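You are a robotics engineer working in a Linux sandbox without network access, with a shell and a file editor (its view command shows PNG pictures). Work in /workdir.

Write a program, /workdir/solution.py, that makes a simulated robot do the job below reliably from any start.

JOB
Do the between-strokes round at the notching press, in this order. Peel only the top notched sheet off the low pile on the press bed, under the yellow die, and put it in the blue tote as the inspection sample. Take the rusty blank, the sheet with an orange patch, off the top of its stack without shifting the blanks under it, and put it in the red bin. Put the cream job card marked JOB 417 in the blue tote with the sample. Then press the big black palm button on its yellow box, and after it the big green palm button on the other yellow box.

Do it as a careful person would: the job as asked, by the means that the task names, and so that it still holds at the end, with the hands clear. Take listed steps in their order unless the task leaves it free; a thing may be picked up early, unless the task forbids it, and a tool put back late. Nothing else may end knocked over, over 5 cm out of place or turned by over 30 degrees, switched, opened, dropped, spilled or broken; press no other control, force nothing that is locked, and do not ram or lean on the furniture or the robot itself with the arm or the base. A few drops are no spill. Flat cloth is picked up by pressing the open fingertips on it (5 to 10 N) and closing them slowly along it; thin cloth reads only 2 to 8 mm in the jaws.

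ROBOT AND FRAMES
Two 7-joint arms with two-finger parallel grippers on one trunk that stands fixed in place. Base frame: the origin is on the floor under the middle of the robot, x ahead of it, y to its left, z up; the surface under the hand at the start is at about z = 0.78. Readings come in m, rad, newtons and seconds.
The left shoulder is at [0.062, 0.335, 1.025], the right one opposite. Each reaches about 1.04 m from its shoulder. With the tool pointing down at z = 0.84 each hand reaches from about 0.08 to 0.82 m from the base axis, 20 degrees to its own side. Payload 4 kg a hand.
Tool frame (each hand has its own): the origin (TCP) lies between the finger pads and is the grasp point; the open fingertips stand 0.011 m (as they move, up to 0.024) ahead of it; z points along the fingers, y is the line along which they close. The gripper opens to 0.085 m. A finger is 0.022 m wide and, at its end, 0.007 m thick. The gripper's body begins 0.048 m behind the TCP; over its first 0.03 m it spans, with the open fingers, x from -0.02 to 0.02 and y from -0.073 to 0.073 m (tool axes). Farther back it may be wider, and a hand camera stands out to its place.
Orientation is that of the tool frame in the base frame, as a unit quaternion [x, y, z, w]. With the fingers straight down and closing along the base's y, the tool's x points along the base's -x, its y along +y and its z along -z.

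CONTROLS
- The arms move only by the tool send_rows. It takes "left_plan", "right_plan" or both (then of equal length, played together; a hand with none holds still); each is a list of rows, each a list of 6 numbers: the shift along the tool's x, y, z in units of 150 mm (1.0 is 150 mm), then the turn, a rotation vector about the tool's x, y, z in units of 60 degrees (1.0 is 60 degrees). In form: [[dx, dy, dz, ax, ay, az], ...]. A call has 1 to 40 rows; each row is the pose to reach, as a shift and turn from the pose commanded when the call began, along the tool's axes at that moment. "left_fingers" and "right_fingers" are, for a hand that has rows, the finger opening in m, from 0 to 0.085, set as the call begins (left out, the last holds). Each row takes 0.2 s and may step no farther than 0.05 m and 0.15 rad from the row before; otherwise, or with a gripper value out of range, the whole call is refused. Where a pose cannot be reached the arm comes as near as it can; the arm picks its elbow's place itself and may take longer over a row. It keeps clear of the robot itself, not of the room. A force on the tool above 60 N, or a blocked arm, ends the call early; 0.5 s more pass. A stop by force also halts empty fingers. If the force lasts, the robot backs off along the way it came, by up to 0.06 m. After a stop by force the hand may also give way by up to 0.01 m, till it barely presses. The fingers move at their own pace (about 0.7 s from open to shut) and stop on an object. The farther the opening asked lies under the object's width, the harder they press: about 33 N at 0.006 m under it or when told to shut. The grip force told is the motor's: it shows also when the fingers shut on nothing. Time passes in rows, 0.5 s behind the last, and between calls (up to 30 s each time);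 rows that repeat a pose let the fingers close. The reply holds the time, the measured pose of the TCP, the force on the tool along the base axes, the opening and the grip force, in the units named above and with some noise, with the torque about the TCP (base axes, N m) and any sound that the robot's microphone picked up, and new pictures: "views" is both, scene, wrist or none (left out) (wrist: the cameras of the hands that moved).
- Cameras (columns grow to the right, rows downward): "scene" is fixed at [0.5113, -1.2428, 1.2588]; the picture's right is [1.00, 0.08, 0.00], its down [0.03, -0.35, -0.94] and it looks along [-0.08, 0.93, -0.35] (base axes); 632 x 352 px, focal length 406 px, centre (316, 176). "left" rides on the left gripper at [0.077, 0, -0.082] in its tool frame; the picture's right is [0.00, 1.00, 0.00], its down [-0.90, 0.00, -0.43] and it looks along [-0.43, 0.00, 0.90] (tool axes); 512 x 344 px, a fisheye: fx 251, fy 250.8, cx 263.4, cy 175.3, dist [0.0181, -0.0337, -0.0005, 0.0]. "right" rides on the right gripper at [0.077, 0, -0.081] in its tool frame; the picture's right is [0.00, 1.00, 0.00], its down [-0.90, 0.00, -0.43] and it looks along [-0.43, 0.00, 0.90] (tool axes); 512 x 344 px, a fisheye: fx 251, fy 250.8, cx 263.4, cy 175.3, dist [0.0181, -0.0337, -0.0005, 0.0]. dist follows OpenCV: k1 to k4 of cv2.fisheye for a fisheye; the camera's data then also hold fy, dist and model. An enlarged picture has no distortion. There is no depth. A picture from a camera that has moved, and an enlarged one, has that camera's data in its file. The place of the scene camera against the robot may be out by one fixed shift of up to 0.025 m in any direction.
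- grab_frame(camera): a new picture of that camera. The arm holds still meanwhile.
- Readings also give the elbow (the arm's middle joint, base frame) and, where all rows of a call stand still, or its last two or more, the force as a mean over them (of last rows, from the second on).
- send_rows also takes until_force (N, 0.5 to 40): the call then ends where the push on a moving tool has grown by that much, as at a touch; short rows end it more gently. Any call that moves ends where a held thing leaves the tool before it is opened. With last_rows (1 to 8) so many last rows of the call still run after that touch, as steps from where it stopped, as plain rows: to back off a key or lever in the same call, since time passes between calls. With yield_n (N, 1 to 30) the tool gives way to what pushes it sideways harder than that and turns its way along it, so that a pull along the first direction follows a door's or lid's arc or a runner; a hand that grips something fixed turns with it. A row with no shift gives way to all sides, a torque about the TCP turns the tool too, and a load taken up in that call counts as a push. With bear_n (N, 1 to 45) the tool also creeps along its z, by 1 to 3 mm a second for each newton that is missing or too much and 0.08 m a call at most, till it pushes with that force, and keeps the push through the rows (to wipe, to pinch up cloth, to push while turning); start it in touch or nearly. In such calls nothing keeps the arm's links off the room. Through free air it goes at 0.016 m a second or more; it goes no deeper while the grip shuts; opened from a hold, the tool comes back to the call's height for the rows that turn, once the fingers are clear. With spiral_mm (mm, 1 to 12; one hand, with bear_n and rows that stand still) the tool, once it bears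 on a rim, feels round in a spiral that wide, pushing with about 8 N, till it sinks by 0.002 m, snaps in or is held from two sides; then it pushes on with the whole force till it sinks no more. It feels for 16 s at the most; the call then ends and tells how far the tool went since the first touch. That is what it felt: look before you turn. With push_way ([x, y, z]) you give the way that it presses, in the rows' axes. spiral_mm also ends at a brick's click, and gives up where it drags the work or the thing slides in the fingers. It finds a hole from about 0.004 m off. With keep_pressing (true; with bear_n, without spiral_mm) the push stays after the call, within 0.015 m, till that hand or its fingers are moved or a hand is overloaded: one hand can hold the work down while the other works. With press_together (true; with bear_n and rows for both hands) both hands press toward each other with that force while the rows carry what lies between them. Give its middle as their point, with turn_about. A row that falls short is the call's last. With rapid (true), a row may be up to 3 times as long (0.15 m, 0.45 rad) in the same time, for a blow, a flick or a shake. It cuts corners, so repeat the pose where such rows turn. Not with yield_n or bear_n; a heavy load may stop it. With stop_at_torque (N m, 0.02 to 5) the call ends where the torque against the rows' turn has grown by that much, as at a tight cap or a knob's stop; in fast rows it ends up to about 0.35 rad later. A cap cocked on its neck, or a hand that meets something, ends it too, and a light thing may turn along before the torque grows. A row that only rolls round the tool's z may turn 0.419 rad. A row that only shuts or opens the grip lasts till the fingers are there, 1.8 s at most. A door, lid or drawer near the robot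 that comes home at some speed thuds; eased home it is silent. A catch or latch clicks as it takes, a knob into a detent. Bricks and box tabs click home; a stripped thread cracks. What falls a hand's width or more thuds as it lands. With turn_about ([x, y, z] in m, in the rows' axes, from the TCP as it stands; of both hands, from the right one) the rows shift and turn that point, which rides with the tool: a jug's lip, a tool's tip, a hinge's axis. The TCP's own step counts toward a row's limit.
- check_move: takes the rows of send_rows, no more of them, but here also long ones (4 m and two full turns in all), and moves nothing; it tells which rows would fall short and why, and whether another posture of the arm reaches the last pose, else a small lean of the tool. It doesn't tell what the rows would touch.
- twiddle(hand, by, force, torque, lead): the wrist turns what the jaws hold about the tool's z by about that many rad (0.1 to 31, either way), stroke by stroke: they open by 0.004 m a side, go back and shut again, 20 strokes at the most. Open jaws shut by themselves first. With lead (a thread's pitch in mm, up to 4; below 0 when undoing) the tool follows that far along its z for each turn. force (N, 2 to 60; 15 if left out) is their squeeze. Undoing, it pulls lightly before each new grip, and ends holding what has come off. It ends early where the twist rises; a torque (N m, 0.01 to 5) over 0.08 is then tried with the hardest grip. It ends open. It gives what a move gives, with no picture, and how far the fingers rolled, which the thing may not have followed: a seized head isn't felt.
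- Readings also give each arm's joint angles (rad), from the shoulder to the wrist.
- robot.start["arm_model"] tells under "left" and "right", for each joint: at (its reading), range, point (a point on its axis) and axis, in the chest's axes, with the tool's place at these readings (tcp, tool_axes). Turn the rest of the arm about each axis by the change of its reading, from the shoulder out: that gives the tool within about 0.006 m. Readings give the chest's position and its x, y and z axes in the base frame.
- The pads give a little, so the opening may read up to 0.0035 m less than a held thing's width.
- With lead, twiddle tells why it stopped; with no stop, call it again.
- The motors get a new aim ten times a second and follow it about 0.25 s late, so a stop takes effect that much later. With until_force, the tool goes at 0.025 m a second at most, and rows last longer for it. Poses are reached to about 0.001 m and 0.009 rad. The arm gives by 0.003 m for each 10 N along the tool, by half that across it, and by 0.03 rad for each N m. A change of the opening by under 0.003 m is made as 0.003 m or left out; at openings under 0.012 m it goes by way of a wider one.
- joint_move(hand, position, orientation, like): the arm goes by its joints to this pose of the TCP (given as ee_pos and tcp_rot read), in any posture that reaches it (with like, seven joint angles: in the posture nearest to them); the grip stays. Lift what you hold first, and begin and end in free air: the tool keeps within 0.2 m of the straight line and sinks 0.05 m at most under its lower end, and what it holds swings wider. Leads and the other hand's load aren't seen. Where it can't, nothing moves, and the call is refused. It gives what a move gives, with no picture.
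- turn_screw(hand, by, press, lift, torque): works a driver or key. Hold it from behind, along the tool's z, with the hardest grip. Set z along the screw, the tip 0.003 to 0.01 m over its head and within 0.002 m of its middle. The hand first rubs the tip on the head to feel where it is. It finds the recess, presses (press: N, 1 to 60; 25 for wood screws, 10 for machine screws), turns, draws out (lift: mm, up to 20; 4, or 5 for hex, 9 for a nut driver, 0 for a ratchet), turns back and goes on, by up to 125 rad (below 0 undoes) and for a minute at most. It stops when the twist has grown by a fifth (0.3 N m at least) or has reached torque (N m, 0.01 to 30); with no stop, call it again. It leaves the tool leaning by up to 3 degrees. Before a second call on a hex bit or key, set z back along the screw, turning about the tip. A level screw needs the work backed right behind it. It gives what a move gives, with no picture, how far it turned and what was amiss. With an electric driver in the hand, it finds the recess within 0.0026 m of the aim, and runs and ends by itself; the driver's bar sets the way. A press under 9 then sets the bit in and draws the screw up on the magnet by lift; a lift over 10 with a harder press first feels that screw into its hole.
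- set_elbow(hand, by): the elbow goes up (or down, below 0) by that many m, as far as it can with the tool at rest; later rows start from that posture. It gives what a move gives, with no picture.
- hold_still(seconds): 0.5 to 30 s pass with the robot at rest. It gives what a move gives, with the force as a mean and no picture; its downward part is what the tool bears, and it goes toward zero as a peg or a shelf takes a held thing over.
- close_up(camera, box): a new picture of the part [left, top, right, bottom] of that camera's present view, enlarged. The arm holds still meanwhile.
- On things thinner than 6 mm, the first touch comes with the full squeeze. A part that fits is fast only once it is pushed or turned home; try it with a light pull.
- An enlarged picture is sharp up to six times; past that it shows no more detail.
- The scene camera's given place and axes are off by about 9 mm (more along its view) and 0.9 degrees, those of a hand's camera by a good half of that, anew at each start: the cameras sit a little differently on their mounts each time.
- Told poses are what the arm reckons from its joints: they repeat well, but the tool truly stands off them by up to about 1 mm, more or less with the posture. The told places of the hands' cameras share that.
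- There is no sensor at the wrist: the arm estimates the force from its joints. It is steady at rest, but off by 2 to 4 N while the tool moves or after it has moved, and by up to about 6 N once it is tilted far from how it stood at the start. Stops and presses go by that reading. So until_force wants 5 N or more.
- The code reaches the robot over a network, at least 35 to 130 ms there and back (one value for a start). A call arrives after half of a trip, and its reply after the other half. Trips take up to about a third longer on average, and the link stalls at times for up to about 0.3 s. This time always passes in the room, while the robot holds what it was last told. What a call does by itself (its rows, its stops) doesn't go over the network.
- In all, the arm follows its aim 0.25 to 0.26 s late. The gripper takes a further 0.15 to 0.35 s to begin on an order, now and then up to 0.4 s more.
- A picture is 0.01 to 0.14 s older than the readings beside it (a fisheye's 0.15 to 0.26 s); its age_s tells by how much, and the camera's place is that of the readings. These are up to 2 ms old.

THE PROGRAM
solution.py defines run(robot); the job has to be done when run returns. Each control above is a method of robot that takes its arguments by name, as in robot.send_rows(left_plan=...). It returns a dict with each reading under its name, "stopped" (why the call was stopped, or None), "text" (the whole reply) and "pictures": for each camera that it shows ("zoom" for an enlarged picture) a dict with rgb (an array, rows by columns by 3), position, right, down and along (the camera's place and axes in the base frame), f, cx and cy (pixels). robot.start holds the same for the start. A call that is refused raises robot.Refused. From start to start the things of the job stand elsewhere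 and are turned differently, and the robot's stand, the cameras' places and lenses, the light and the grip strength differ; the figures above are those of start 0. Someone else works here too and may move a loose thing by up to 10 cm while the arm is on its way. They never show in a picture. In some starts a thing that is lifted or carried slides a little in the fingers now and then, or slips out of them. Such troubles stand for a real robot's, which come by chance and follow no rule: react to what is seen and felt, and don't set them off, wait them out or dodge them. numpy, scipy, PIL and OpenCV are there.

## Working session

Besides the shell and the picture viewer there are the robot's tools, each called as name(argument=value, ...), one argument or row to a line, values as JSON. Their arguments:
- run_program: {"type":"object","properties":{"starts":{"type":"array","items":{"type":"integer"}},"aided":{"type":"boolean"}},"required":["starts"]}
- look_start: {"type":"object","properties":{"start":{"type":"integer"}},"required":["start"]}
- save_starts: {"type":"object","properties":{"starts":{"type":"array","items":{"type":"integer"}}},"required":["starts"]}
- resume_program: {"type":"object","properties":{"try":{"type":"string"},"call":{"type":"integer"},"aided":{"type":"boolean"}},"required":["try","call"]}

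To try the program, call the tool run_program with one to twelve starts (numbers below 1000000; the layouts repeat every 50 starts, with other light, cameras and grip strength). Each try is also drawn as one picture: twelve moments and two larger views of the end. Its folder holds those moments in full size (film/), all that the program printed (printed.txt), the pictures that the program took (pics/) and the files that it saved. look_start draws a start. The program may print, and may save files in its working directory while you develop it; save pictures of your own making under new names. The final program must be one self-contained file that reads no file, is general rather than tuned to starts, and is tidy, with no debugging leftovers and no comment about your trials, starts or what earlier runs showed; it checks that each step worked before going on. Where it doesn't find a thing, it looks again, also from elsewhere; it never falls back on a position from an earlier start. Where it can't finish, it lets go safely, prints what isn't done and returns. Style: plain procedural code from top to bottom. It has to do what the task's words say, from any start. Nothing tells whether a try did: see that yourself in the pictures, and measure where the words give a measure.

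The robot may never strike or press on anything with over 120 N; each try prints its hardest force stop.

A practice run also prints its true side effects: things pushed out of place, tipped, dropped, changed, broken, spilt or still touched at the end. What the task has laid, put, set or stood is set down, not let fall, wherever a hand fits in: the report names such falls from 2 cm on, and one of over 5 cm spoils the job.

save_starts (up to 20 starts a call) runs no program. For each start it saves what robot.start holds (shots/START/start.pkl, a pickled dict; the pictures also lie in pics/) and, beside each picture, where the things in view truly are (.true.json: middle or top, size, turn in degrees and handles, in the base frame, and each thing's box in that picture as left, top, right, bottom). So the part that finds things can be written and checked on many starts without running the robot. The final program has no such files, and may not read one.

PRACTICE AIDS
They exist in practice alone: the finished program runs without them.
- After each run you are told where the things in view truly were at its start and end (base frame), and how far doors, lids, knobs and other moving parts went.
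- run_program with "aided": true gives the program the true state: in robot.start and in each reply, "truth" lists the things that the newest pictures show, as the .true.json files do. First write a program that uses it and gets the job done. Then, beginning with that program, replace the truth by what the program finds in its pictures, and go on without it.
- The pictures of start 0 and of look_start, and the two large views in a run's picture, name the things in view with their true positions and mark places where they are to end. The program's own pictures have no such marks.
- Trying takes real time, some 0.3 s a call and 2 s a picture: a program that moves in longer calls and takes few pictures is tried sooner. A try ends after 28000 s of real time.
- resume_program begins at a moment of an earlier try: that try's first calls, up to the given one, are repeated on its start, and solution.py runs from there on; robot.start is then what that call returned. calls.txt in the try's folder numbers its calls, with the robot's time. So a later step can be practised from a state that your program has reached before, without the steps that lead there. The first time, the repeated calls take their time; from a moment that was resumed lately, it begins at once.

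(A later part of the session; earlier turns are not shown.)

run_program(
  starts=[310,311,312,313,314,315,316,317,318,319,333,341],
  aided=true,
)

```text
start 310: the program ran to its end; ended at 415 s after 184 calls; force stops 0; side effects: none; picture: runs/067_start310/film.png
truly, at the start (base frame, m): notched sheet middle [0.819, -0.153, 0.787], turned -77.0 degrees; dispatch tote middle [0.398, -0.598, 0.84], turned 88.0 degrees; rusty blank middle [0.702, 0.284, 0.88], turned -90.0 degrees; reject bin middle [0.315, 0.138, 0.843], turned -84.0 degrees; job card middle [0.3, -0.234, 0.811], turned -90.0 degrees; black palm button middle [0.535, 0.03, 0.849], slid to -0.0 (shut 0.0, open 0.006); green palm button middle [0.535, -0.35, 0.849], slid to -0.0 (shut 0.0, open 0.006); counter reset button middle [0.515, 0.205, 0.852], slid to -0.0 (shut 0.0, open 0.005); mode selector middle [0.53, 0.3, 0.854], turned to 0.0 degrees (shut 0.0, open 60.0); steel blank middle [0.702, 0.284, 0.879], turned -91.0 degrees; steel blank middle [0.702, 0.285, 0.876], turned -91.0 degrees; steel blank middle [0.701, 0.285, 0.875], turned -92.0 degrees; strapped blank bundle middle [0.703, 0.286, 0.859], turned -92.0 degrees; strapped blank bundle middle [0.703, 0.286, 0.828], turned -92.0 degrees; sanding block middle [0.3, -0.234, 0.795], turned -90.0 degrees; stop button middle [0.52, 0.365, 0.852], slid to -0.0 (shut 0.0, open 0.005)
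truly, at the end (base frame, m): notched sheet middle [0.414, -0.598, 0.784], turned -91.0 degrees; dispatch tote middle [0.398, -0.598, 0.84], turned 88.0 degrees; rusty blank middle [0.313, 0.141, 0.784], turned -174.0 degrees; reject bin middle [0.315, 0.138, 0.843], turned -84.0 degrees; job card middle [0.395, -0.659, 0.786], turned -91.0 degrees; black palm button middle [0.535, 0.03, 0.849], slid to -0.0 (shut 0.0, open 0.006); green palm button middle [0.535, -0.35, 0.849], slid to -0.0 (shut 0.0, open 0.006); big spanner middle [0.255, 0.724, 0.785], turned -88.0 degrees; marker pen middle [0.35, 0.7, 0.789], turned -82.0 degrees; sanding block middle [0.302, -0.229, 0.795], turned -92.0 degrees; shank nut middle [0.939, -0.199, 1.039], turned to 0.0 degrees (shut 0.0, open 360.0)
truly, parts that move: black palm button slides from 0 (shut) to 6 (open) mm: -0 at the start, -0 to 6 on the way, -0 at the end; green palm button slides from 0 (shut) to 6 (open) mm: -0 at the start, -0 to 6 on the way, -0 at the end; counter reset button slides from 0 (shut) to 5 (open) mm: -0 at the start, -0 to -0 on the way, -0 at the end; mode selector turns from 0 (shut) to 60 (open) degrees: 0 at the start, 0 to 0 on the way, 0 at the end; stop button slides from 0 (shut) to 5 (open) mm: -0 at the start, -0 to -0 on the way, -0 at the end; start button slides from 0 (shut) to 5 (open) mm: -0 at the start, -0 to -0 on the way, -0 at the end; emergency stop knob slides from 0 (shut) to 8 (open) mm: 0 at the start, 0 to 0 on the way, 0 at the end; mains isolator turns from 0 (shut) to 90 (open) degrees: 90 at the start, 90 to 90 on the way, 90 at the end
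The round is done.

start 311: the program ran to its end; ended at 397 s after 186 calls; force stops 0; side effects: none; picture: runs/067_start311/film.png
truly, at the start (base frame, m): notched sheet middle [0.819, -0.203, 0.787], turned -77.0 degrees; dispatch tote middle [0.362, -0.599, 0.84], turned -3.0 degrees; rusty blank middle [0.702, 0.234, 0.88], turned -90.0 degrees; reject bin middle [0.288, -0.057, 0.842], turned 15.0 degrees; job card middle [0.3, -0.309, 0.811], turned -90.0 degrees; black palm button middle [0.535, -0.02, 0.849], slid to -0.0 (shut 0.0, open 0.006); green palm button middle [0.535, -0.4, 0.849], slid to -0.0 (shut 0.0, open 0.006); counter reset button middle [0.515, 0.155, 0.852], slid to -0.0 (shut 0.0, open 0.005); mode selector middle [0.53, 0.25, 0.854], turned to 0.0 degrees (shut 0.0, open 60.0); sanding block middle [0.3, -0.309, 0.795], turned -90.0 degrees; stop button middle [0.52, 0.315, 0.852], slid to -0.0 (shut 0.0, open 0.005); steel blank middle [0.702, 0.234, 0.879], turned -91.0 degrees; steel blank middle [0.702, 0.234, 0.879], turned -91.0 degrees; steel blank middle [0.703, 0.234, 0.877], turned -91.0 degrees; steel blank middle [0.701, 0.235, 0.875], turned -92.0 degrees; steel blank middle [0.702, 0.235, 0.876], turned -91.0 degrees
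truly, at the end (base frame, m): notched sheet middle [0.363, -0.615, 0.784], turned 177.0 degrees; dispatch tote middle [0.362, -0.599, 0.84], turned -3.0 degrees; rusty blank middle [0.289, -0.055, 0.784], turned -75.0 degrees; reject bin middle [0.288, -0.057, 0.843], turned 14.0 degrees; job card middle [0.361, -0.645, 0.786], turned -3.0 degrees; black palm button middle [0.535, -0.02, 0.849], slid to -0.0 (shut 0.0, open 0.006); green palm button middle [0.535, -0.4, 0.849], slid to -0.0 (shut 0.0, open 0.006); big spanner middle [0.255, 0.674, 0.785], turned -88.0 degrees; sanding block middle [0.307, -0.309, 0.795], turned -89.0 degrees; shank nut middle [0.939, -0.249, 1.039], turned to 0.0 degrees (shut 0.0, open 360.0)
truly, parts that move: black palm button slides from 0 (shut) to 6 (open) mm: -0 at the start, -0 to 6 on the way, -0 at the end; green palm button slides from 0 (shut) to 6 (open) mm: -0 at the start, -0 to 6 on the way, -0 at the end; counter reset button slides from 0 (shut) to 5 (open) mm: -0 at the start, -0 to -0 on the way, -0 at the end; mode selector turns from 0 (shut) to 60 (open) degrees: 0 at the start, 0 to 0 on the way, 0 at the end; stop button slides from 0 (shut) to 5 (open) mm: -0 at the start, -0 to -0 on the way, -0 at the end; start button slides from 0 (shut) to 5 (open) mm: -0 at the start, -0 to -0 on the way, -0 at the end; emergency stop knob slides from 0 (shut) to 8 (open) mm: 0 at the start, 0 to 0 on the way, 0 at the end; mains isolator turns from 0 (shut) to 90 (open) degrees: 90 at the start, 90 to 90 on the way, 90 at the end
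The round is done.

start 312: the program ran to its end; ended at 404 s after 183 calls; force stops 0; side effects: none; picture: runs/067_start312/film.png
truly, at the start (base frame, m): notched sheet middle [0.819, -0.153, 0.787], turned -77.0 degrees; dispatch tote middle [0.389, -0.549, 0.84], turned -83.0 degrees; rusty blank middle [0.702, 0.284, 0.88], turned -90.0 degrees; reject bin middle [0.352, 0.023, 0.842], turned 141.0 degrees; job card middle [0.3, -0.195, 0.811], turned -90.0 degrees; black palm button middle [0.535, 0.03, 0.849], slid to -0.0 (shut 0.0, open 0.006); green palm button middle [0.535, -0.35, 0.849], slid to -0.0 (shut 0.0, open 0.006); counter reset button middle [0.515, 0.205, 0.852], slid to -0.0 (shut 0.0, open 0.005); mode selector middle [0.53, 0.3, 0.854], turned to 0.0 degrees (shut 0.0, open 60.0); steel blank middle [0.702, 0.284, 0.879], turned -91.0 degrees; steel blank middle [0.701, 0.285, 0.875], turned -92.0 degrees; steel blank middle [0.702, 0.285, 0.876], turned -91.0 degrees; strapped blank bundle middle [0.703, 0.286, 0.859], turned -92.0 degrees; strapped blank bundle middle [0.703, 0.286, 0.828], turned -92.0 degrees; sanding block middle [0.3, -0.195, 0.795], turned -90.0 degrees; stop button middle [0.52, 0.365, 0.852], slid to -0.0 (shut 0.0, open 0.005)
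truly, at the end (base frame, m): notched sheet middle [0.405, -0.547, 0.784], turned -81.0 degrees; dispatch tote middle [0.389, -0.549, 0.84], turned -83.0 degrees; rusty blank middle [0.354, 0.022, 0.784], turned -129.0 degrees; reject bin middle [0.352, 0.023, 0.843], turned 141.0 degrees; job card middle [0.431, -0.54, 0.786], turned 98.0 degrees; black palm button middle [0.535, 0.03, 0.849], slid to -0.0 (shut 0.0, open 0.006); green palm button middle [0.535, -0.35, 0.849], slid to -0.0 (shut 0.0, open 0.006); big spanner middle [0.255, 0.724, 0.785], turned -88.0 degrees; marker pen middle [0.35, 0.7, 0.789], turned -82.0 degrees; sanding block middle [0.306, -0.194, 0.795], turned -89.0 degrees; shank nut middle [0.939, -0.199, 1.039], turned to 0.0 degrees (shut 0.0, open 360.0)
truly, parts that move: black palm button slides from 0 (shut) to 6 (open) mm: -0 at the start, -0 to 6 on the way, -0 at the end; green palm button slides from 0 (shut) to 6 (open) mm: -0 at the start, -0 to 6 on the way, -0 at the end; counter reset button slides from 0 (shut) to 5 (open) mm: -0 at the start, -0 to -0 on the way, -0 at the end; mode selector turns from 0 (shut) to 60 (open) degrees: 0 at the start, 0 to 0 on the way, 0 at the end; stop button slides from 0 (shut) to 5 (open) mm: -0 at the start, -0 to -0 on the way, -0 at the end; start button slides from 0 (shut) to 5 (open) mm: -0 at the start, -0 to -0 on the way, -0 at the end; emergency stop knob slides from 0 (shut) to 8 (open) mm: 0 at the start, 0 to 0 on the way, 0 at the end; mains isolator turns from 0 (shut) to 90 (open) degrees: 90 at the start, 90 to 90 on the way, 90 at the end
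The round is done.

start 313: the program ran to its end; ended at 490 s after 230 calls; force stops 0; side effects: none; picture: runs/067_start313/film.png
truly, at the start (base frame, m): notched sheet middle [0.869, -0.153, 0.787], turned -77.0 degrees; dispatch tote middle [0.419, -0.61, 0.84], turned 151.0 degrees; rusty blank middle [0.752, 0.284, 0.88], turned -90.0 degrees; reject bin middle [0.404, 0.153, 0.843], turned -151.0 degrees; job card middle [0.35, -0.222, 0.811], turned -90.0 degrees; black palm button middle [0.585, 0.03, 0.849], slid to -0.0 (shut 0.0, open 0.006); green palm button middle [0.585, -0.35, 0.849], slid to -0.0 (shut 0.0, open 0.006); counter reset button middle [0.565, 0.205, 0.852], slid to -0.0 (shut 0.0, open 0.005); sanding block middle [0.35, -0.222, 0.795], turned -90.0 degrees; mode selector middle [0.58, 0.3, 0.854], turned to 0.0 degrees (shut 0.0, open 60.0)
truly, at the end (base frame, m): notched sheet middle [0.415, -0.626, 0.784], turned 152.0 degrees; dispatch tote middle [0.419, -0.61, 0.84], turned 151.0 degrees; rusty blank middle [0.408, 0.153, 0.784], turned -61.0 degrees; reject bin middle [0.404, 0.153, 0.843], turned -151.0 degrees; job card middle [0.48, -0.641, 0.786], turned 151.0 degrees; black palm button middle [0.585, 0.03, 0.849], slid to -0.0 (shut 0.0, open 0.006); green palm button middle [0.585, -0.35, 0.849], slid to -0.0 (shut 0.0, open 0.006); big spanner middle [0.305, 0.724, 0.785], turned -88.0 degrees; sanding block middle [0.35, -0.226, 0.795], turned -91.0 degrees; marker pen middle [0.4, 0.7, 0.789], turned -82.0 degrees
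truly, parts that move: black palm button slides from 0 (shut) to 6 (open) mm: -0 at the start, -0 to 6 on the way, -0 at the end; green palm button slides from 0 (shut) to 6 (open) mm: -0 at the start, -0 to 6 on the way, -0 at the end; counter reset button slides from 0 (shut) to 5 (open) mm: -0 at the start, -0 to -0 on the way, -0 at the end; mode selector turns from 0 (shut) to 60 (open) degrees: 0 at the start, 0 to 0 on the way, 0 at the end; stop button slides from 0 (shut) to 5 (open) mm: -0 at the start, -0 to -0 on the way, -0 at the end; start button slides from 0 (shut) to 5 (open) mm: -0 at the start, -0 to -0 on the way, -0 at the end; emergency stop knob slides from 0 (shut) to 8 (open) mm: 0 at the start, 0 to 0 on the way, 0 at the end; mains isolator turns from 0 (shut) to 90 (open) degrees: 90 at the start, 90 to 90 on the way, 90 at the end
The round is done.

start 314: the program ran to its end; ended at 431 s after 199 calls; force stops 0; side effects: none; picture: runs/067_start314/film.png
truly, at the start (base frame, m): notched sheet middle [0.819, -0.203, 0.787], turned -77.0 degrees; dispatch tote middle [0.312, -0.53, 0.84], turned 85.0 degrees; rusty blank middle [0.702, 0.234, 0.88], turned -90.0 degrees; reject bin middle [0.308, 0.053, 0.843], turned 152.0 degrees; job card middle [0.3, -0.212, 0.811], turned -90.0 degrees; black palm button middle [0.535, -0.02, 0.849], slid to -0.0 (shut 0.0, open 0.006); green palm button middle [0.535, -0.4, 0.849], slid to -0.0 (shut 0.0, open 0.006); counter reset button middle [0.515, 0.155, 0.852], slid to -0.0 (shut 0.0, open 0.005); mode selector middle [0.53, 0.25, 0.854], turned to 0.0 degrees (shut 0.0, open 60.0); stop button middle [0.52, 0.315, 0.852], slid to -0.0 (shut 0.0, open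 0.005); sanding block middle [0.3, -0.212, 0.795], turned -90.0 degrees; steel blank middle [0.702, 0.234, 0.879], turned -91.0 degrees; steel blank middle [0.702, 0.234, 0.879], turned -91.0 degrees; steel blank middle [0.701, 0.235, 0.875], turned -92.0 degrees; steel blank middle [0.702, 0.235, 0.876], turned -91.0 degrees; strapped blank bundle middle [0.703, 0.236, 0.859], turned -92.0 degrees
truly, at the end (base frame, m): notched sheet middle [0.328, -0.53, 0.784], turned -94.0 degrees; dispatch tote middle [0.312, -0.53, 0.84], turned 85.0 degrees; rusty blank middle [0.31, 0.05, 0.784], turned -117.0 degrees; reject bin middle [0.309, 0.052, 0.843], turned 152.0 degrees; job card middle [0.267, -0.526, 0.786], turned -94.0 degrees; black palm button middle [0.535, -0.02, 0.849], slid to -0.0 (shut 0.0, open 0.006); green palm button middle [0.535, -0.4, 0.849], slid to -0.0 (shut 0.0, open 0.006); big spanner middle [0.255, 0.674, 0.785], turned -88.0 degrees; marker pen middle [0.35, 0.65, 0.789], turned -82.0 degrees; shank nut middle [0.939, -0.249, 1.039], turned to 0.0 degrees (shut 0.0, open 360.0); sanding block middle [0.306, -0.213, 0.795], turned -91.0 degrees
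truly, parts that move: black palm button slides from 0 (shut) to 6 (open) mm: -0 at the start, -0 to 6 on the way, -0 at the end; green palm button slides from 0 (shut) to 6 (open) mm: -0 at the start, -0 to 6 on the way, -0 at the end; counter reset button slides from 0 (shut) to 5 (open) mm: -0 at the start, -0 to -0 on the way, -0 at the end; mode selector turns from 0 (shut) to 60 (open) degrees: 0 at the start, 0 to 0 on the way, 0 at the end; stop button slides from 0 (shut) to 5 (open) mm: -0 at the start, -0 to -0 on the way, -0 at the end; start button slides from 0 (shut) to 5 (open) mm: -0 at the start, -0 to -0 on the way, -0 at the end; emergency stop knob slides from 0 (shut) to 8 (open) mm: 0 at the start, 0 to 0 on the way, 0 at the end; shank nut turns from 0 (shut) to 360 (open) degrees: 0 at the start, 0 to 0 on the way, 0 at the end
The round is done.

start 315: the program ran to its end; ended at 423 s after 192 calls; force stops 0; side effects: none; picture: runs/067_start315/film.png
truly, at the start (base frame, m): notched sheet middle [0.819, -0.103, 0.787], turned -77.0 degrees; dispatch tote middle [0.337, -0.515, 0.84], turned -56.0 degrees; rusty blank middle [0.702, 0.334, 0.88], turned -90.0 degrees; reject bin middle [0.293, 0.19, 0.843], turned 7.0 degrees; job card middle [0.3, -0.225, 0.811], turned -90.0 degrees; black palm button middle [0.535, 0.08, 0.849], slid to -0.0 (shut 0.0, open 0.006); green palm button middle [0.535, -0.3, 0.849], slid to -0.0 (shut 0.0, open 0.006); counter reset button middle [0.515, 0.255, 0.852], slid to -0.0 (shut 0.0, open 0.005); mode selector middle [0.53, 0.35, 0.854], turned to 0.0 degrees (shut 0.0, open 60.0); sanding block middle [0.3, -0.225, 0.795], turned -90.0 degrees; stop button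 middle [0.52, 0.415, 0.852], slid to -0.0 (shut 0.0, open 0.005); steel blank middle [0.702, 0.334, 0.879], turned -91.0 degrees; steel blank middle [0.702, 0.334, 0.879], turned -91.0 degrees; steel blank middle [0.702, 0.334, 0.878], turned -91.0 degrees; steel blank middle [0.701, 0.335, 0.875], turned -92.0 degrees; steel blank middle [0.702, 0.335, 0.876], turned -91.0 degrees
truly, at the end (base frame, m): notched sheet middle [0.353, -0.502, 0.784], turned -56.0 degrees; dispatch tote middle [0.337, -0.515, 0.84], turned -56.0 degrees; rusty blank middle [0.289, 0.191, 0.784], turned -83.0 degrees; reject bin middle [0.293, 0.19, 0.843], turned 7.0 degrees; job card middle [0.323, -0.525, 0.786], turned -145.0 degrees; black palm button middle [0.535, 0.08, 0.849], slid to -0.0 (shut 0.0, open 0.006); green palm button middle [0.535, -0.3, 0.849], slid to -0.0 (shut 0.0, open 0.006); big spanner middle [0.255, 0.774, 0.785], turned -88.0 degrees; marker pen middle [0.35, 0.75, 0.789], turned -82.0 degrees; sanding block middle [0.302, -0.219, 0.795], turned -91.0 degrees; shank nut middle [0.939, -0.149, 1.039], turned to 0.0 degrees (shut 0.0, open 360.0); emergency stop knob middle [0.535, 0.53, 0.869], slid to 0.0 (shut 0.0, open 0.008)
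truly, parts that move: black palm button slides from 0 (shut) to 6 (open) mm: -0 at the start, -0 to 6 on the way, -0 at the end; green palm button slides from 0 (shut) to 6 (open) mm: -0 at the start, -0 to 6 on the way, -0 at the end; counter reset button slides from 0 (shut) to 5 (open) mm: -0 at the start, -0 to -0 on the way, -0 at the end; mode selector turns from 0 (shut) to 60 (open) degrees: 0 at the start, 0 to 0 on the way, 0 at the end; stop button slides from 0 (shut) to 5 (open) mm: -0 at the start, -0 to -0 on the way, -0 at the end; emergency stop knob slides from 0 (shut) to 8 (open) mm: 0 at the start, 0 to 0 on the way, 0 at the end; start button slides from 0 (shut) to 5 (open) mm: -0 at the start, -0 to -0 on the way, -0 at the end; mains isolator turns from 0 (shut) to 90 (open) degrees: 90 at the start, 90 to 90 on the way, 90 at the end
The round is done.

start 316: the program ran to its end; ended at 400 s after 188 calls; force stops 0; side effects: none; picture: runs/067_start316/film.png
truly, at the start (base frame, m): notched sheet middle [0.819, -0.153, 0.787], turned -77.0 degrees; dispatch tote middle [0.301, -0.246, 0.84], turned -88.0 degrees; rusty blank middle [0.702, 0.284, 0.88], turned -90.0 degrees; reject bin middle [0.339, 0.317, 0.842], turned -9.0 degrees; job card middle [0.3, 0.0, 0.811], turned -90.0 degrees; black palm button middle [0.535, 0.03, 0.849], slid to -0.0 (shut 0.0, open 0.006); green palm button middle [0.535, -0.35, 0.849], slid to -0.0 (shut 0.0, open 0.006); counter reset button middle [0.515, 0.205, 0.852], slid to -0.0 (shut 0.0, open 0.005); mode selector middle [0.53, 0.3, 0.854], turned to 0.0 degrees (shut 0.0, open 60.0); stop button middle [0.52, 0.365, 0.852], slid to -0.0 (shut 0.0, open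 0.005); sanding block middle [0.3, 0.0, 0.795], turned -90.0 degrees; steel blank middle [0.702, 0.284, 0.879], turned -91.0 degrees; steel blank middle [0.702, 0.284, 0.879], turned -91.0 degrees; start button middle [0.52, 0.415, 0.852], slid to -0.0 (shut 0.0, open 0.005); steel blank middle [0.702, 0.284, 0.878], turned -91.0 degrees; steel blank middle [0.703, 0.284, 0.877], turned -91.0 degrees
truly, at the end (base frame, m): dispatch tote middle [0.301, -0.246, 0.84], turned -88.0 degrees; rusty blank middle [0.333, 0.318, 0.784], turned -99.0 degrees; reject bin middle [0.339, 0.317, 0.843], turned -9.0 degrees; job card middle [0.256, -0.265, 0.786], turned -88.0 degrees; black palm button middle [0.535, 0.03, 0.849], slid to -0.0 (shut 0.0, open 0.006); green palm button middle [0.535, -0.35, 0.849], slid to -0.0 (shut 0.0, open 0.006); big spanner middle [0.255, 0.724, 0.785], turned -88.0 degrees; marker pen middle [0.35, 0.7, 0.789], turned -82.0 degrees; shank nut middle [0.939, -0.199, 1.039], turned to 0.0 degrees (shut 0.0, open 360.0)
truly, parts that move: black palm button slides from 0 (shut) to 6 (open) mm: -0 at the start, -0 to 6 on the way, -0 at the end; green palm button slides from 0 (shut) to 6 (open) mm: -0 at the start, -0 to 6 on the way, -0 at the end; counter reset button slides from 0 (shut) to 5 (open) mm: -0 at the start, -0 to -0 on the way, -0 at the end; mode selector turns from 0 (shut) to 60 (open) degrees: 0 at the start, 0 to 0 on the way, 0 at the end; stop button slides from 0 (shut) to 5 (open) mm: -0 at the start, -0 to -0 on the way, -0 at the end; start button slides from 0 (shut) to 5 (open) mm: -0 at the start, -0 to -0 on the way, -0 at the end; emergency stop knob slides from 0 (shut) to 8 (open) mm: 0 at the start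, 0 to 0 on the way, 0 at the end; mains isolator turns from 0 (shut) to 90 (open) degrees: 90 at the start, 90 to 90 on the way, 90 at the end
The round is done.

start 317: the program ran to its end; ended at 438 s after 214 calls; force stops 0; side effects: none; picture: runs/067_start317/film.png
truly, at the start (base frame, m): notched sheet middle [0.819, -0.103, 0.787], turned -77.0 degrees; dispatch tote middle [0.369, -0.43, 0.84], turned -133.0 degrees; rusty blank middle [0.702, 0.334, 0.88], turned -90.0 degrees; reject bin middle [0.337, 0.29, 0.842], turned -55.0 degrees; job card middle [0.3, -0.077, 0.811], turned -90.0 degrees; black palm button middle [0.535, 0.08, 0.849], slid to -0.0 (shut 0.0, open 0.006); green palm button middle [0.535, -0.3, 0.849], slid to -0.0 (shut 0.0, open 0.006); counter reset button middle [0.515, 0.255, 0.852], slid to -0.0 (shut 0.0, open 0.005); mode selector middle [0.53, 0.35, 0.854], turned to 0.0 degrees (shut 0.0, open 60.0); stop button middle [0.52, 0.415, 0.852], slid to -0.0 (shut 0.0, open 0.005); steel blank middle [0.702, 0.334, 0.879], turned -91.0 degrees; steel blank middle [0.702, 0.334, 0.879], turned -91.0 degrees; steel blank middle [0.702, 0.334, 0.878], turned -91.0 degrees; steel blank middle [0.702, 0.334, 0.877], turned -91.0 degrees; steel blank middle [0.701, 0.335, 0.875], turned -92.0 degrees; steel blank middle [0.702, 0.336, 0.876], turned -91.0 degrees
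truly, at the end (base frame, m): notched sheet middle [0.384, -0.442, 0.784], turned -133.0 degrees; dispatch tote middle [0.369, -0.43, 0.84], turned -133.0 degrees; reject bin middle [0.337, 0.29, 0.843], turned -55.0 degrees; job card middle [0.404, -0.389, 0.786], turned 132.0 degrees; black palm button middle [0.535, 0.08, 0.849], slid to -0.0 (shut 0.0, open 0.006); green palm button middle [0.535, -0.3, 0.849], slid to -0.0 (shut 0.0, open 0.006); big spanner middle [0.255, 0.774, 0.785], turned -88.0 degrees; marker pen middle [0.35, 0.75, 0.789], turned -82.0 degrees; emergency stop knob middle [0.535, 0.53, 0.869], slid to 0.0 (shut 0.0, open 0.008); shank nut middle [0.939, -0.149, 1.039], turned to 0.0 degrees (shut 0.0, open 360.0)
truly, parts that move: black palm button slides from 0 (shut) to 6 (open) mm: -0 at the start, -0 to 6 on the way, -0 at the end; green palm button slides from 0 (shut) to 6 (open) mm: -0 at the start, -0 to 6 on the way, -0 at the end; counter reset button slides from 0 (shut) to 5 (open) mm: -0 at the start, -0 to -0 on the way, -0 at the end; mode selector turns from 0 (shut) to 60 (open) degrees: 0 at the start, 0 to 0 on the way, 0 at the end; stop button slides from 0 (shut) to 5 (open) mm: -0 at the start, -0 to -0 on the way, -0 at the end; emergency stop knob slides from 0 (shut) to 8 (open) mm: 0 at the start, 0 to 0 on the way, 0 at the end; start button slides from 0 (shut) to 5 (open) mm: -0 at the start, -0 to -0 on the way, -0 at the end; mains isolator turns from 0 (shut) to 90 (open) degrees: 90 at the start, 90 to 90 on the way, 90 at the end
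The round is done.

start 318: the program ran to its end; ended at 429 s after 204 calls; force stops 0; side effects: none; picture: runs/067_start318/film.png
truly, at the start (base frame, m): notched sheet middle [0.819, -0.203, 0.787], turned -77.0 degrees; dispatch tote middle [0.344, -0.536, 0.84], turned -75.0 degrees; rusty blank middle [0.702, 0.234, 0.88], turned -90.0 degrees; reject bin middle [0.272, -0.035, 0.842], turned 177.0 degrees; job card middle [0.3, -0.232, 0.811], turned -90.0 degrees; black palm button middle [0.535, -0.02, 0.849], slid to -0.0 (shut 0.0, open 0.006); green palm button middle [0.535, -0.4, 0.849], slid to -0.0 (shut 0.0, open 0.006); counter reset button middle [0.515, 0.155, 0.852], slid to -0.0 (shut 0.0, open 0.005); mode selector middle [0.53, 0.25, 0.854], turned to 0.0 degrees (shut 0.0, open 60.0); steel blank middle [0.702, 0.234, 0.879], turned -91.0 degrees; steel blank middle [0.702, 0.234, 0.879], turned -91.0 degrees; steel blank middle [0.701, 0.235, 0.875], turned -92.0 degrees; steel blank middle [0.702, 0.235, 0.876], turned -91.0 degrees; steel blank middle [0.702, 0.235, 0.875], turned -91.0 degrees; strapped blank bundle middle [0.703, 0.236, 0.859], turned -92.0 degrees; stop button middle [0.52, 0.315, 0.852], slid to -0.0 (shut 0.0, open 0.005)
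truly, at the end (base frame, m): notched sheet middle [0.362, -0.529, 0.784], turned -74.0 degrees; dispatch tote middle [0.344, -0.536, 0.84], turned -75.0 degrees; rusty blank middle [0.274, -0.035, 0.784], turned -92.0 degrees; reject bin middle [0.272, -0.035, 0.843], turned 177.0 degrees; job card middle [0.386, -0.523, 0.786], turned 105.0 degrees; black palm button middle [0.535, -0.02, 0.849], slid to -0.0 (shut 0.0, open 0.006); green palm button middle [0.535, -0.4, 0.849], slid to -0.0 (shut 0.0, open 0.006); big spanner middle [0.255, 0.674, 0.785], turned -88.0 degrees; marker pen middle [0.35, 0.65, 0.789], turned -82.0 degrees; shank nut middle [0.939, -0.249, 1.039], turned to 0.0 degrees (shut 0.0, open 360.0); sanding block middle [0.307, -0.232, 0.795], turned -90.0 degrees
truly, parts that move: black palm button slides from 0 (shut) to 6 (open) mm: -0 at the start, -0 to 6 on the way, -0 at the end; green palm button slides from 0 (shut) to 6 (open) mm: -0 at the start, -0 to 6 on the way, -0 at the end; counter reset button slides from 0 (shut) to 5 (open) mm: -0 at the start, -0 to -0 on the way, -0 at the end; mode selector turns from 0 (shut) to 60 (open) degrees: 0 at the start, 0 to 0 on the way, 0 at the end; stop button slides from 0 (shut) to 5 (open) mm: -0 at the start, -0 to -0 on the way, -0 at the end; start button slides from 0 (shut) to 5 (open) mm: -0 at the start, -0 to -0 on the way, -0 at the end; emergency stop knob slides from 0 (shut) to 8 (open) mm: 0 at the start, 0 to 0 on the way, 0 at the end; shank nut turns from 0 (shut) to 360 (open) degrees: 0 at the start, 0 to 0 on the way, 0 at the end
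The round is done.

start 319: the program ran to its end; ended at 459 s after 206 calls; force stops 0; side effects: none; picture: runs/067_start319/film.png
truly, at the start (base frame, m): notched sheet middle [0.819, -0.103, 0.787], turned -77.0 degrees; dispatch tote middle [0.354, -0.439, 0.84], turned 9.0 degrees; rusty blank middle [0.702, 0.334, 0.88], turned -90.0 degrees; reject bin middle [0.3, 0.01, 0.842], turned -2.0 degrees; job card middle [0.3, -0.208, 0.811], turned -90.0 degrees; black palm button middle [0.535, 0.08, 0.849], slid to -0.0 (shut 0.0, open 0.006); green palm button middle [0.535, -0.3, 0.849], slid to -0.0 (shut 0.0, open 0.006); counter reset button middle [0.515, 0.255, 0.852], slid to -0.0 (shut 0.0, open 0.005); mode selector middle [0.53, 0.35, 0.854], turned to 0.0 degrees (shut 0.0, open 60.0); sanding block middle [0.3, -0.208, 0.795], turned -90.0 degrees; stop button middle [0.52, 0.415, 0.852], slid to -0.0 (shut 0.0, open 0.005); steel blank middle [0.702, 0.334, 0.879], turned -91.0 degrees; steel blank middle [0.702, 0.334, 0.878], turned -91.0 degrees; steel blank middle [0.701, 0.335, 0.875], turned -92.0 degrees; steel blank middle [0.702, 0.336, 0.876], turned -91.0 degrees; strapped blank bundle middle [0.703, 0.336, 0.859], turned -92.0 degrees
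truly, at the end (base frame, m): notched sheet middle [0.358, -0.459, 0.784], turned -171.0 degrees; dispatch tote middle [0.354, -0.439, 0.84], turned 9.0 degrees; rusty blank middle [0.304, 0.009, 0.784], turned -92.0 degrees; reject bin middle [0.3, 0.01, 0.843], turned -2.0 degrees; job card middle [0.349, -0.397, 0.786], turned -172.0 degrees; black palm button middle [0.535, 0.08, 0.849], slid to -0.0 (shut 0.0, open 0.006); green palm button middle [0.535, -0.3, 0.849], slid to -0.0 (shut 0.0, open 0.006); big spanner middle [0.255, 0.774, 0.785], turned -88.0 degrees; marker pen middle [0.35, 0.75, 0.789], turned -82.0 degrees; sanding block middle [0.307, -0.208, 0.795], turned -89.0 degrees; shank nut middle [0.939, -0.149, 1.039], turned to 0.0 degrees (shut 0.0, open 360.0); emergency stop knob middle [0.535, 0.53, 0.869], slid to 0.0 (shut 0.0, open 0.008)
truly, parts that move: black palm button slides from 0 (shut) to 6 (open) mm: -0 at the start, -0 to 6 on the way, -0 at the end; green palm button slides from 0 (shut) to 6 (open) mm: -0 at the start, -0 to 6 on the way, -0 at the end; counter reset button slides from 0 (shut) to 5 (open) mm: -0 at the start, -0 to -0 on the way, -0 at the end; mode selector turns from 0 (shut) to 60 (open) degrees: 0 at the start, 0 to 0 on the way, 0 at the end; stop button slides from 0 (shut) to 5 (open) mm: -0 at the start, -0 to -0 on the way, -0 at the end; start button slides from 0 (shut) to 5 (open) mm: -0 at the start, -0 to -0 on the way, -0 at the end; emergency stop knob slides from 0 (shut) to 8 (open) mm: 0 at the start, 0 to 0 on the way, 0 at the end; mains isolator turns from 0 (shut) to 90 (open) degrees: 90 at the start, 90 to 90 on the way, 90 at the end
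The round is done.

start 333: the program ran to its end; ended at 440 s after 205 calls; force stops 0; side effects: none; picture: runs/067_start333/film.png
truly, at the start (base frame, m): notched sheet middle [0.819, -0.103, 0.787], turned -77.0 degrees; dispatch tote middle [0.34, -0.269, 0.84], turned -90.0 degrees; rusty blank middle [0.702, 0.334, 0.88], turned -90.0 degrees; reject bin middle [0.316, 0.37, 0.842], turned 59.0 degrees; job card middle [0.3, 0.061, 0.811], turned -90.0 degrees; black palm button middle [0.535, 0.08, 0.849], slid to -0.0 (shut 0.0, open 0.006); green palm button middle [0.535, -0.3, 0.849], slid to -0.0 (shut 0.0, open 0.006); counter reset button middle [0.515, 0.255, 0.852], slid to -0.0 (shut 0.0, open 0.005); sanding block middle [0.3, 0.061, 0.795], turned -90.0 degrees; mode selector middle [0.53, 0.35, 0.854], turned to 0.0 degrees (shut 0.0, open 60.0)
truly, at the end (base frame, m): notched sheet middle [0.32, -0.267, 0.784], turned 89.0 degrees; dispatch tote middle [0.34, -0.269, 0.84], turned -90.0 degrees; rusty blank middle [0.313, 0.365, 0.784], turned -31.0 degrees; reject bin middle [0.316, 0.37, 0.843], turned 59.0 degrees; job card middle [0.295, -0.269, 0.786], turned 90.0 degrees; black palm button middle [0.535, 0.08, 0.849], slid to -0.0 (shut 0.0, open 0.006); green palm button middle [0.535, -0.3, 0.849], slid to -0.0 (shut 0.0, open 0.006); big spanner middle [0.255, 0.774, 0.785], turned -88.0 degrees; marker pen middle [0.35, 0.75, 0.789], turned -82.0 degrees; shank nut middle [0.939, -0.149, 1.039], turned to 0.0 degrees (shut 0.0, open 360.0); emergency stop knob middle [0.535, 0.53, 0.869], slid to 0.0 (shut 0.0, open 0.008)
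truly, parts that move: black palm button slides from 0 (shut) to 6 (open) mm: -0 at the start, -0 to 6 on the way, -0 at the end; green palm button slides from 0 (shut) to 6 (open) mm: -0 at the start, -0 to 6 on the way, -0 at the end; counter reset button slides from 0 (shut) to 5 (open) mm: -0 at the start, -0 to -0 on the way, -0 at the end; mode selector turns from 0 (shut) to 60 (open) degrees: 0 at the start, 0 to 0 on the way, 0 at the end; stop button slides from 0 (shut) to 5 (open) mm: -0 at the start, -0 to -0 on the way, -0 at the end; start button slides from 0 (shut) to 5 (open) mm: -0 at the start, -0 to -0 on the way, -0 at the end; emergency stop knob slides from 0 (shut) to 8 (open) mm: 0 at the start, 0 to 0 on the way, 0 at the end; mains isolator turns from 0 (shut) to 90 (open) degrees: 90 at the start, 90 to 90 on the way, 90 at the end
The round is done.

start 341: the program ran to its end; ended at 464 s after 220 calls; force stops 0; side effects: none; picture: runs/067_start341/film.png
truly, at the start (base frame, m): notched sheet middle [0.819, -0.103, 0.787], turned -77.0 degrees; dispatch tote middle [0.461, -0.138, 0.84], turned 180.0 degrees; rusty blank middle [0.702, 0.334, 0.88], turned -90.0 degrees; reject bin middle [0.353, 0.472, 0.842], turned 90.0 degrees; job card middle [0.3, 0.054, 0.811], turned -90.0 degrees; black palm button middle [0.535, 0.08, 0.849], slid to -0.0 (shut 0.0, open 0.006); green palm button middle [0.535, -0.3, 0.849], slid to -0.0 (shut 0.0, open 0.006); sanding block middle [0.3, 0.054, 0.795], turned -90.0 degrees; counter reset button middle [0.515, 0.255, 0.852], slid to -0.0 (shut 0.0, open 0.005); mode selector middle [0.53, 0.35, 0.854], turned to 0.0 degrees (shut 0.0, open 60.0)
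truly, at the end (base frame, m): notched sheet middle [0.492, -0.156, 0.784], turned 178.0 degrees; dispatch tote middle [0.461, -0.138, 0.84], turned 180.0 degrees; reject bin middle [0.353, 0.471, 0.843], turned 89.0 degrees; job card middle [0.462, -0.093, 0.786], turned 180.0 degrees; black palm button middle [0.535, 0.08, 0.849], slid to -0.0 (shut 0.0, open 0.006); green palm button middle [0.535, -0.3, 0.849], slid to -0.0 (shut 0.0, open 0.006); big spanner middle [0.255, 0.774, 0.785], turned -88.0 degrees; shank nut middle [0.939, -0.149, 1.039], turned to 0.0 degrees (shut 0.0, open 360.0); emergency stop knob middle [0.535, 0.53, 0.869], slid to 0.0 (shut 0.0, open 0.008)
truly, parts that move: black palm button slides from 0 (shut) to 6 (open) mm: -0 at the start, -0 to 6 on the way, -0 at the end; green palm button slides from 0 (shut) to 6 (open) mm: -0 at the start, -0 to 6 on the way, -0 at the end; counter reset button slides from 0 (shut) to 5 (open) mm: -0 at the start, -0 to -0 on the way, -0 at the end; mode selector turns from 0 (shut) to 60 (open) degrees: 0 at the start, 0 to 0 on the way, 0 at the end; stop button slides from 0 (shut) to 5 (open) mm: -0 at the start, -0 to -0 on the way, -0 at the end; start button slides from 0 (shut) to 5 (open) mm: -0 at the start, -0 to -0 on the way, -0 at the end; emergency stop knob slides from 0 (shut) to 8 (open) mm: 0 at the start, 0 to 0 on the way, 0 at the end; mains isolator turns from 0 (shut) to 90 (open) degrees: 90 at the start, 90 to 90 on the way, 90 at the end
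The round is done.
```

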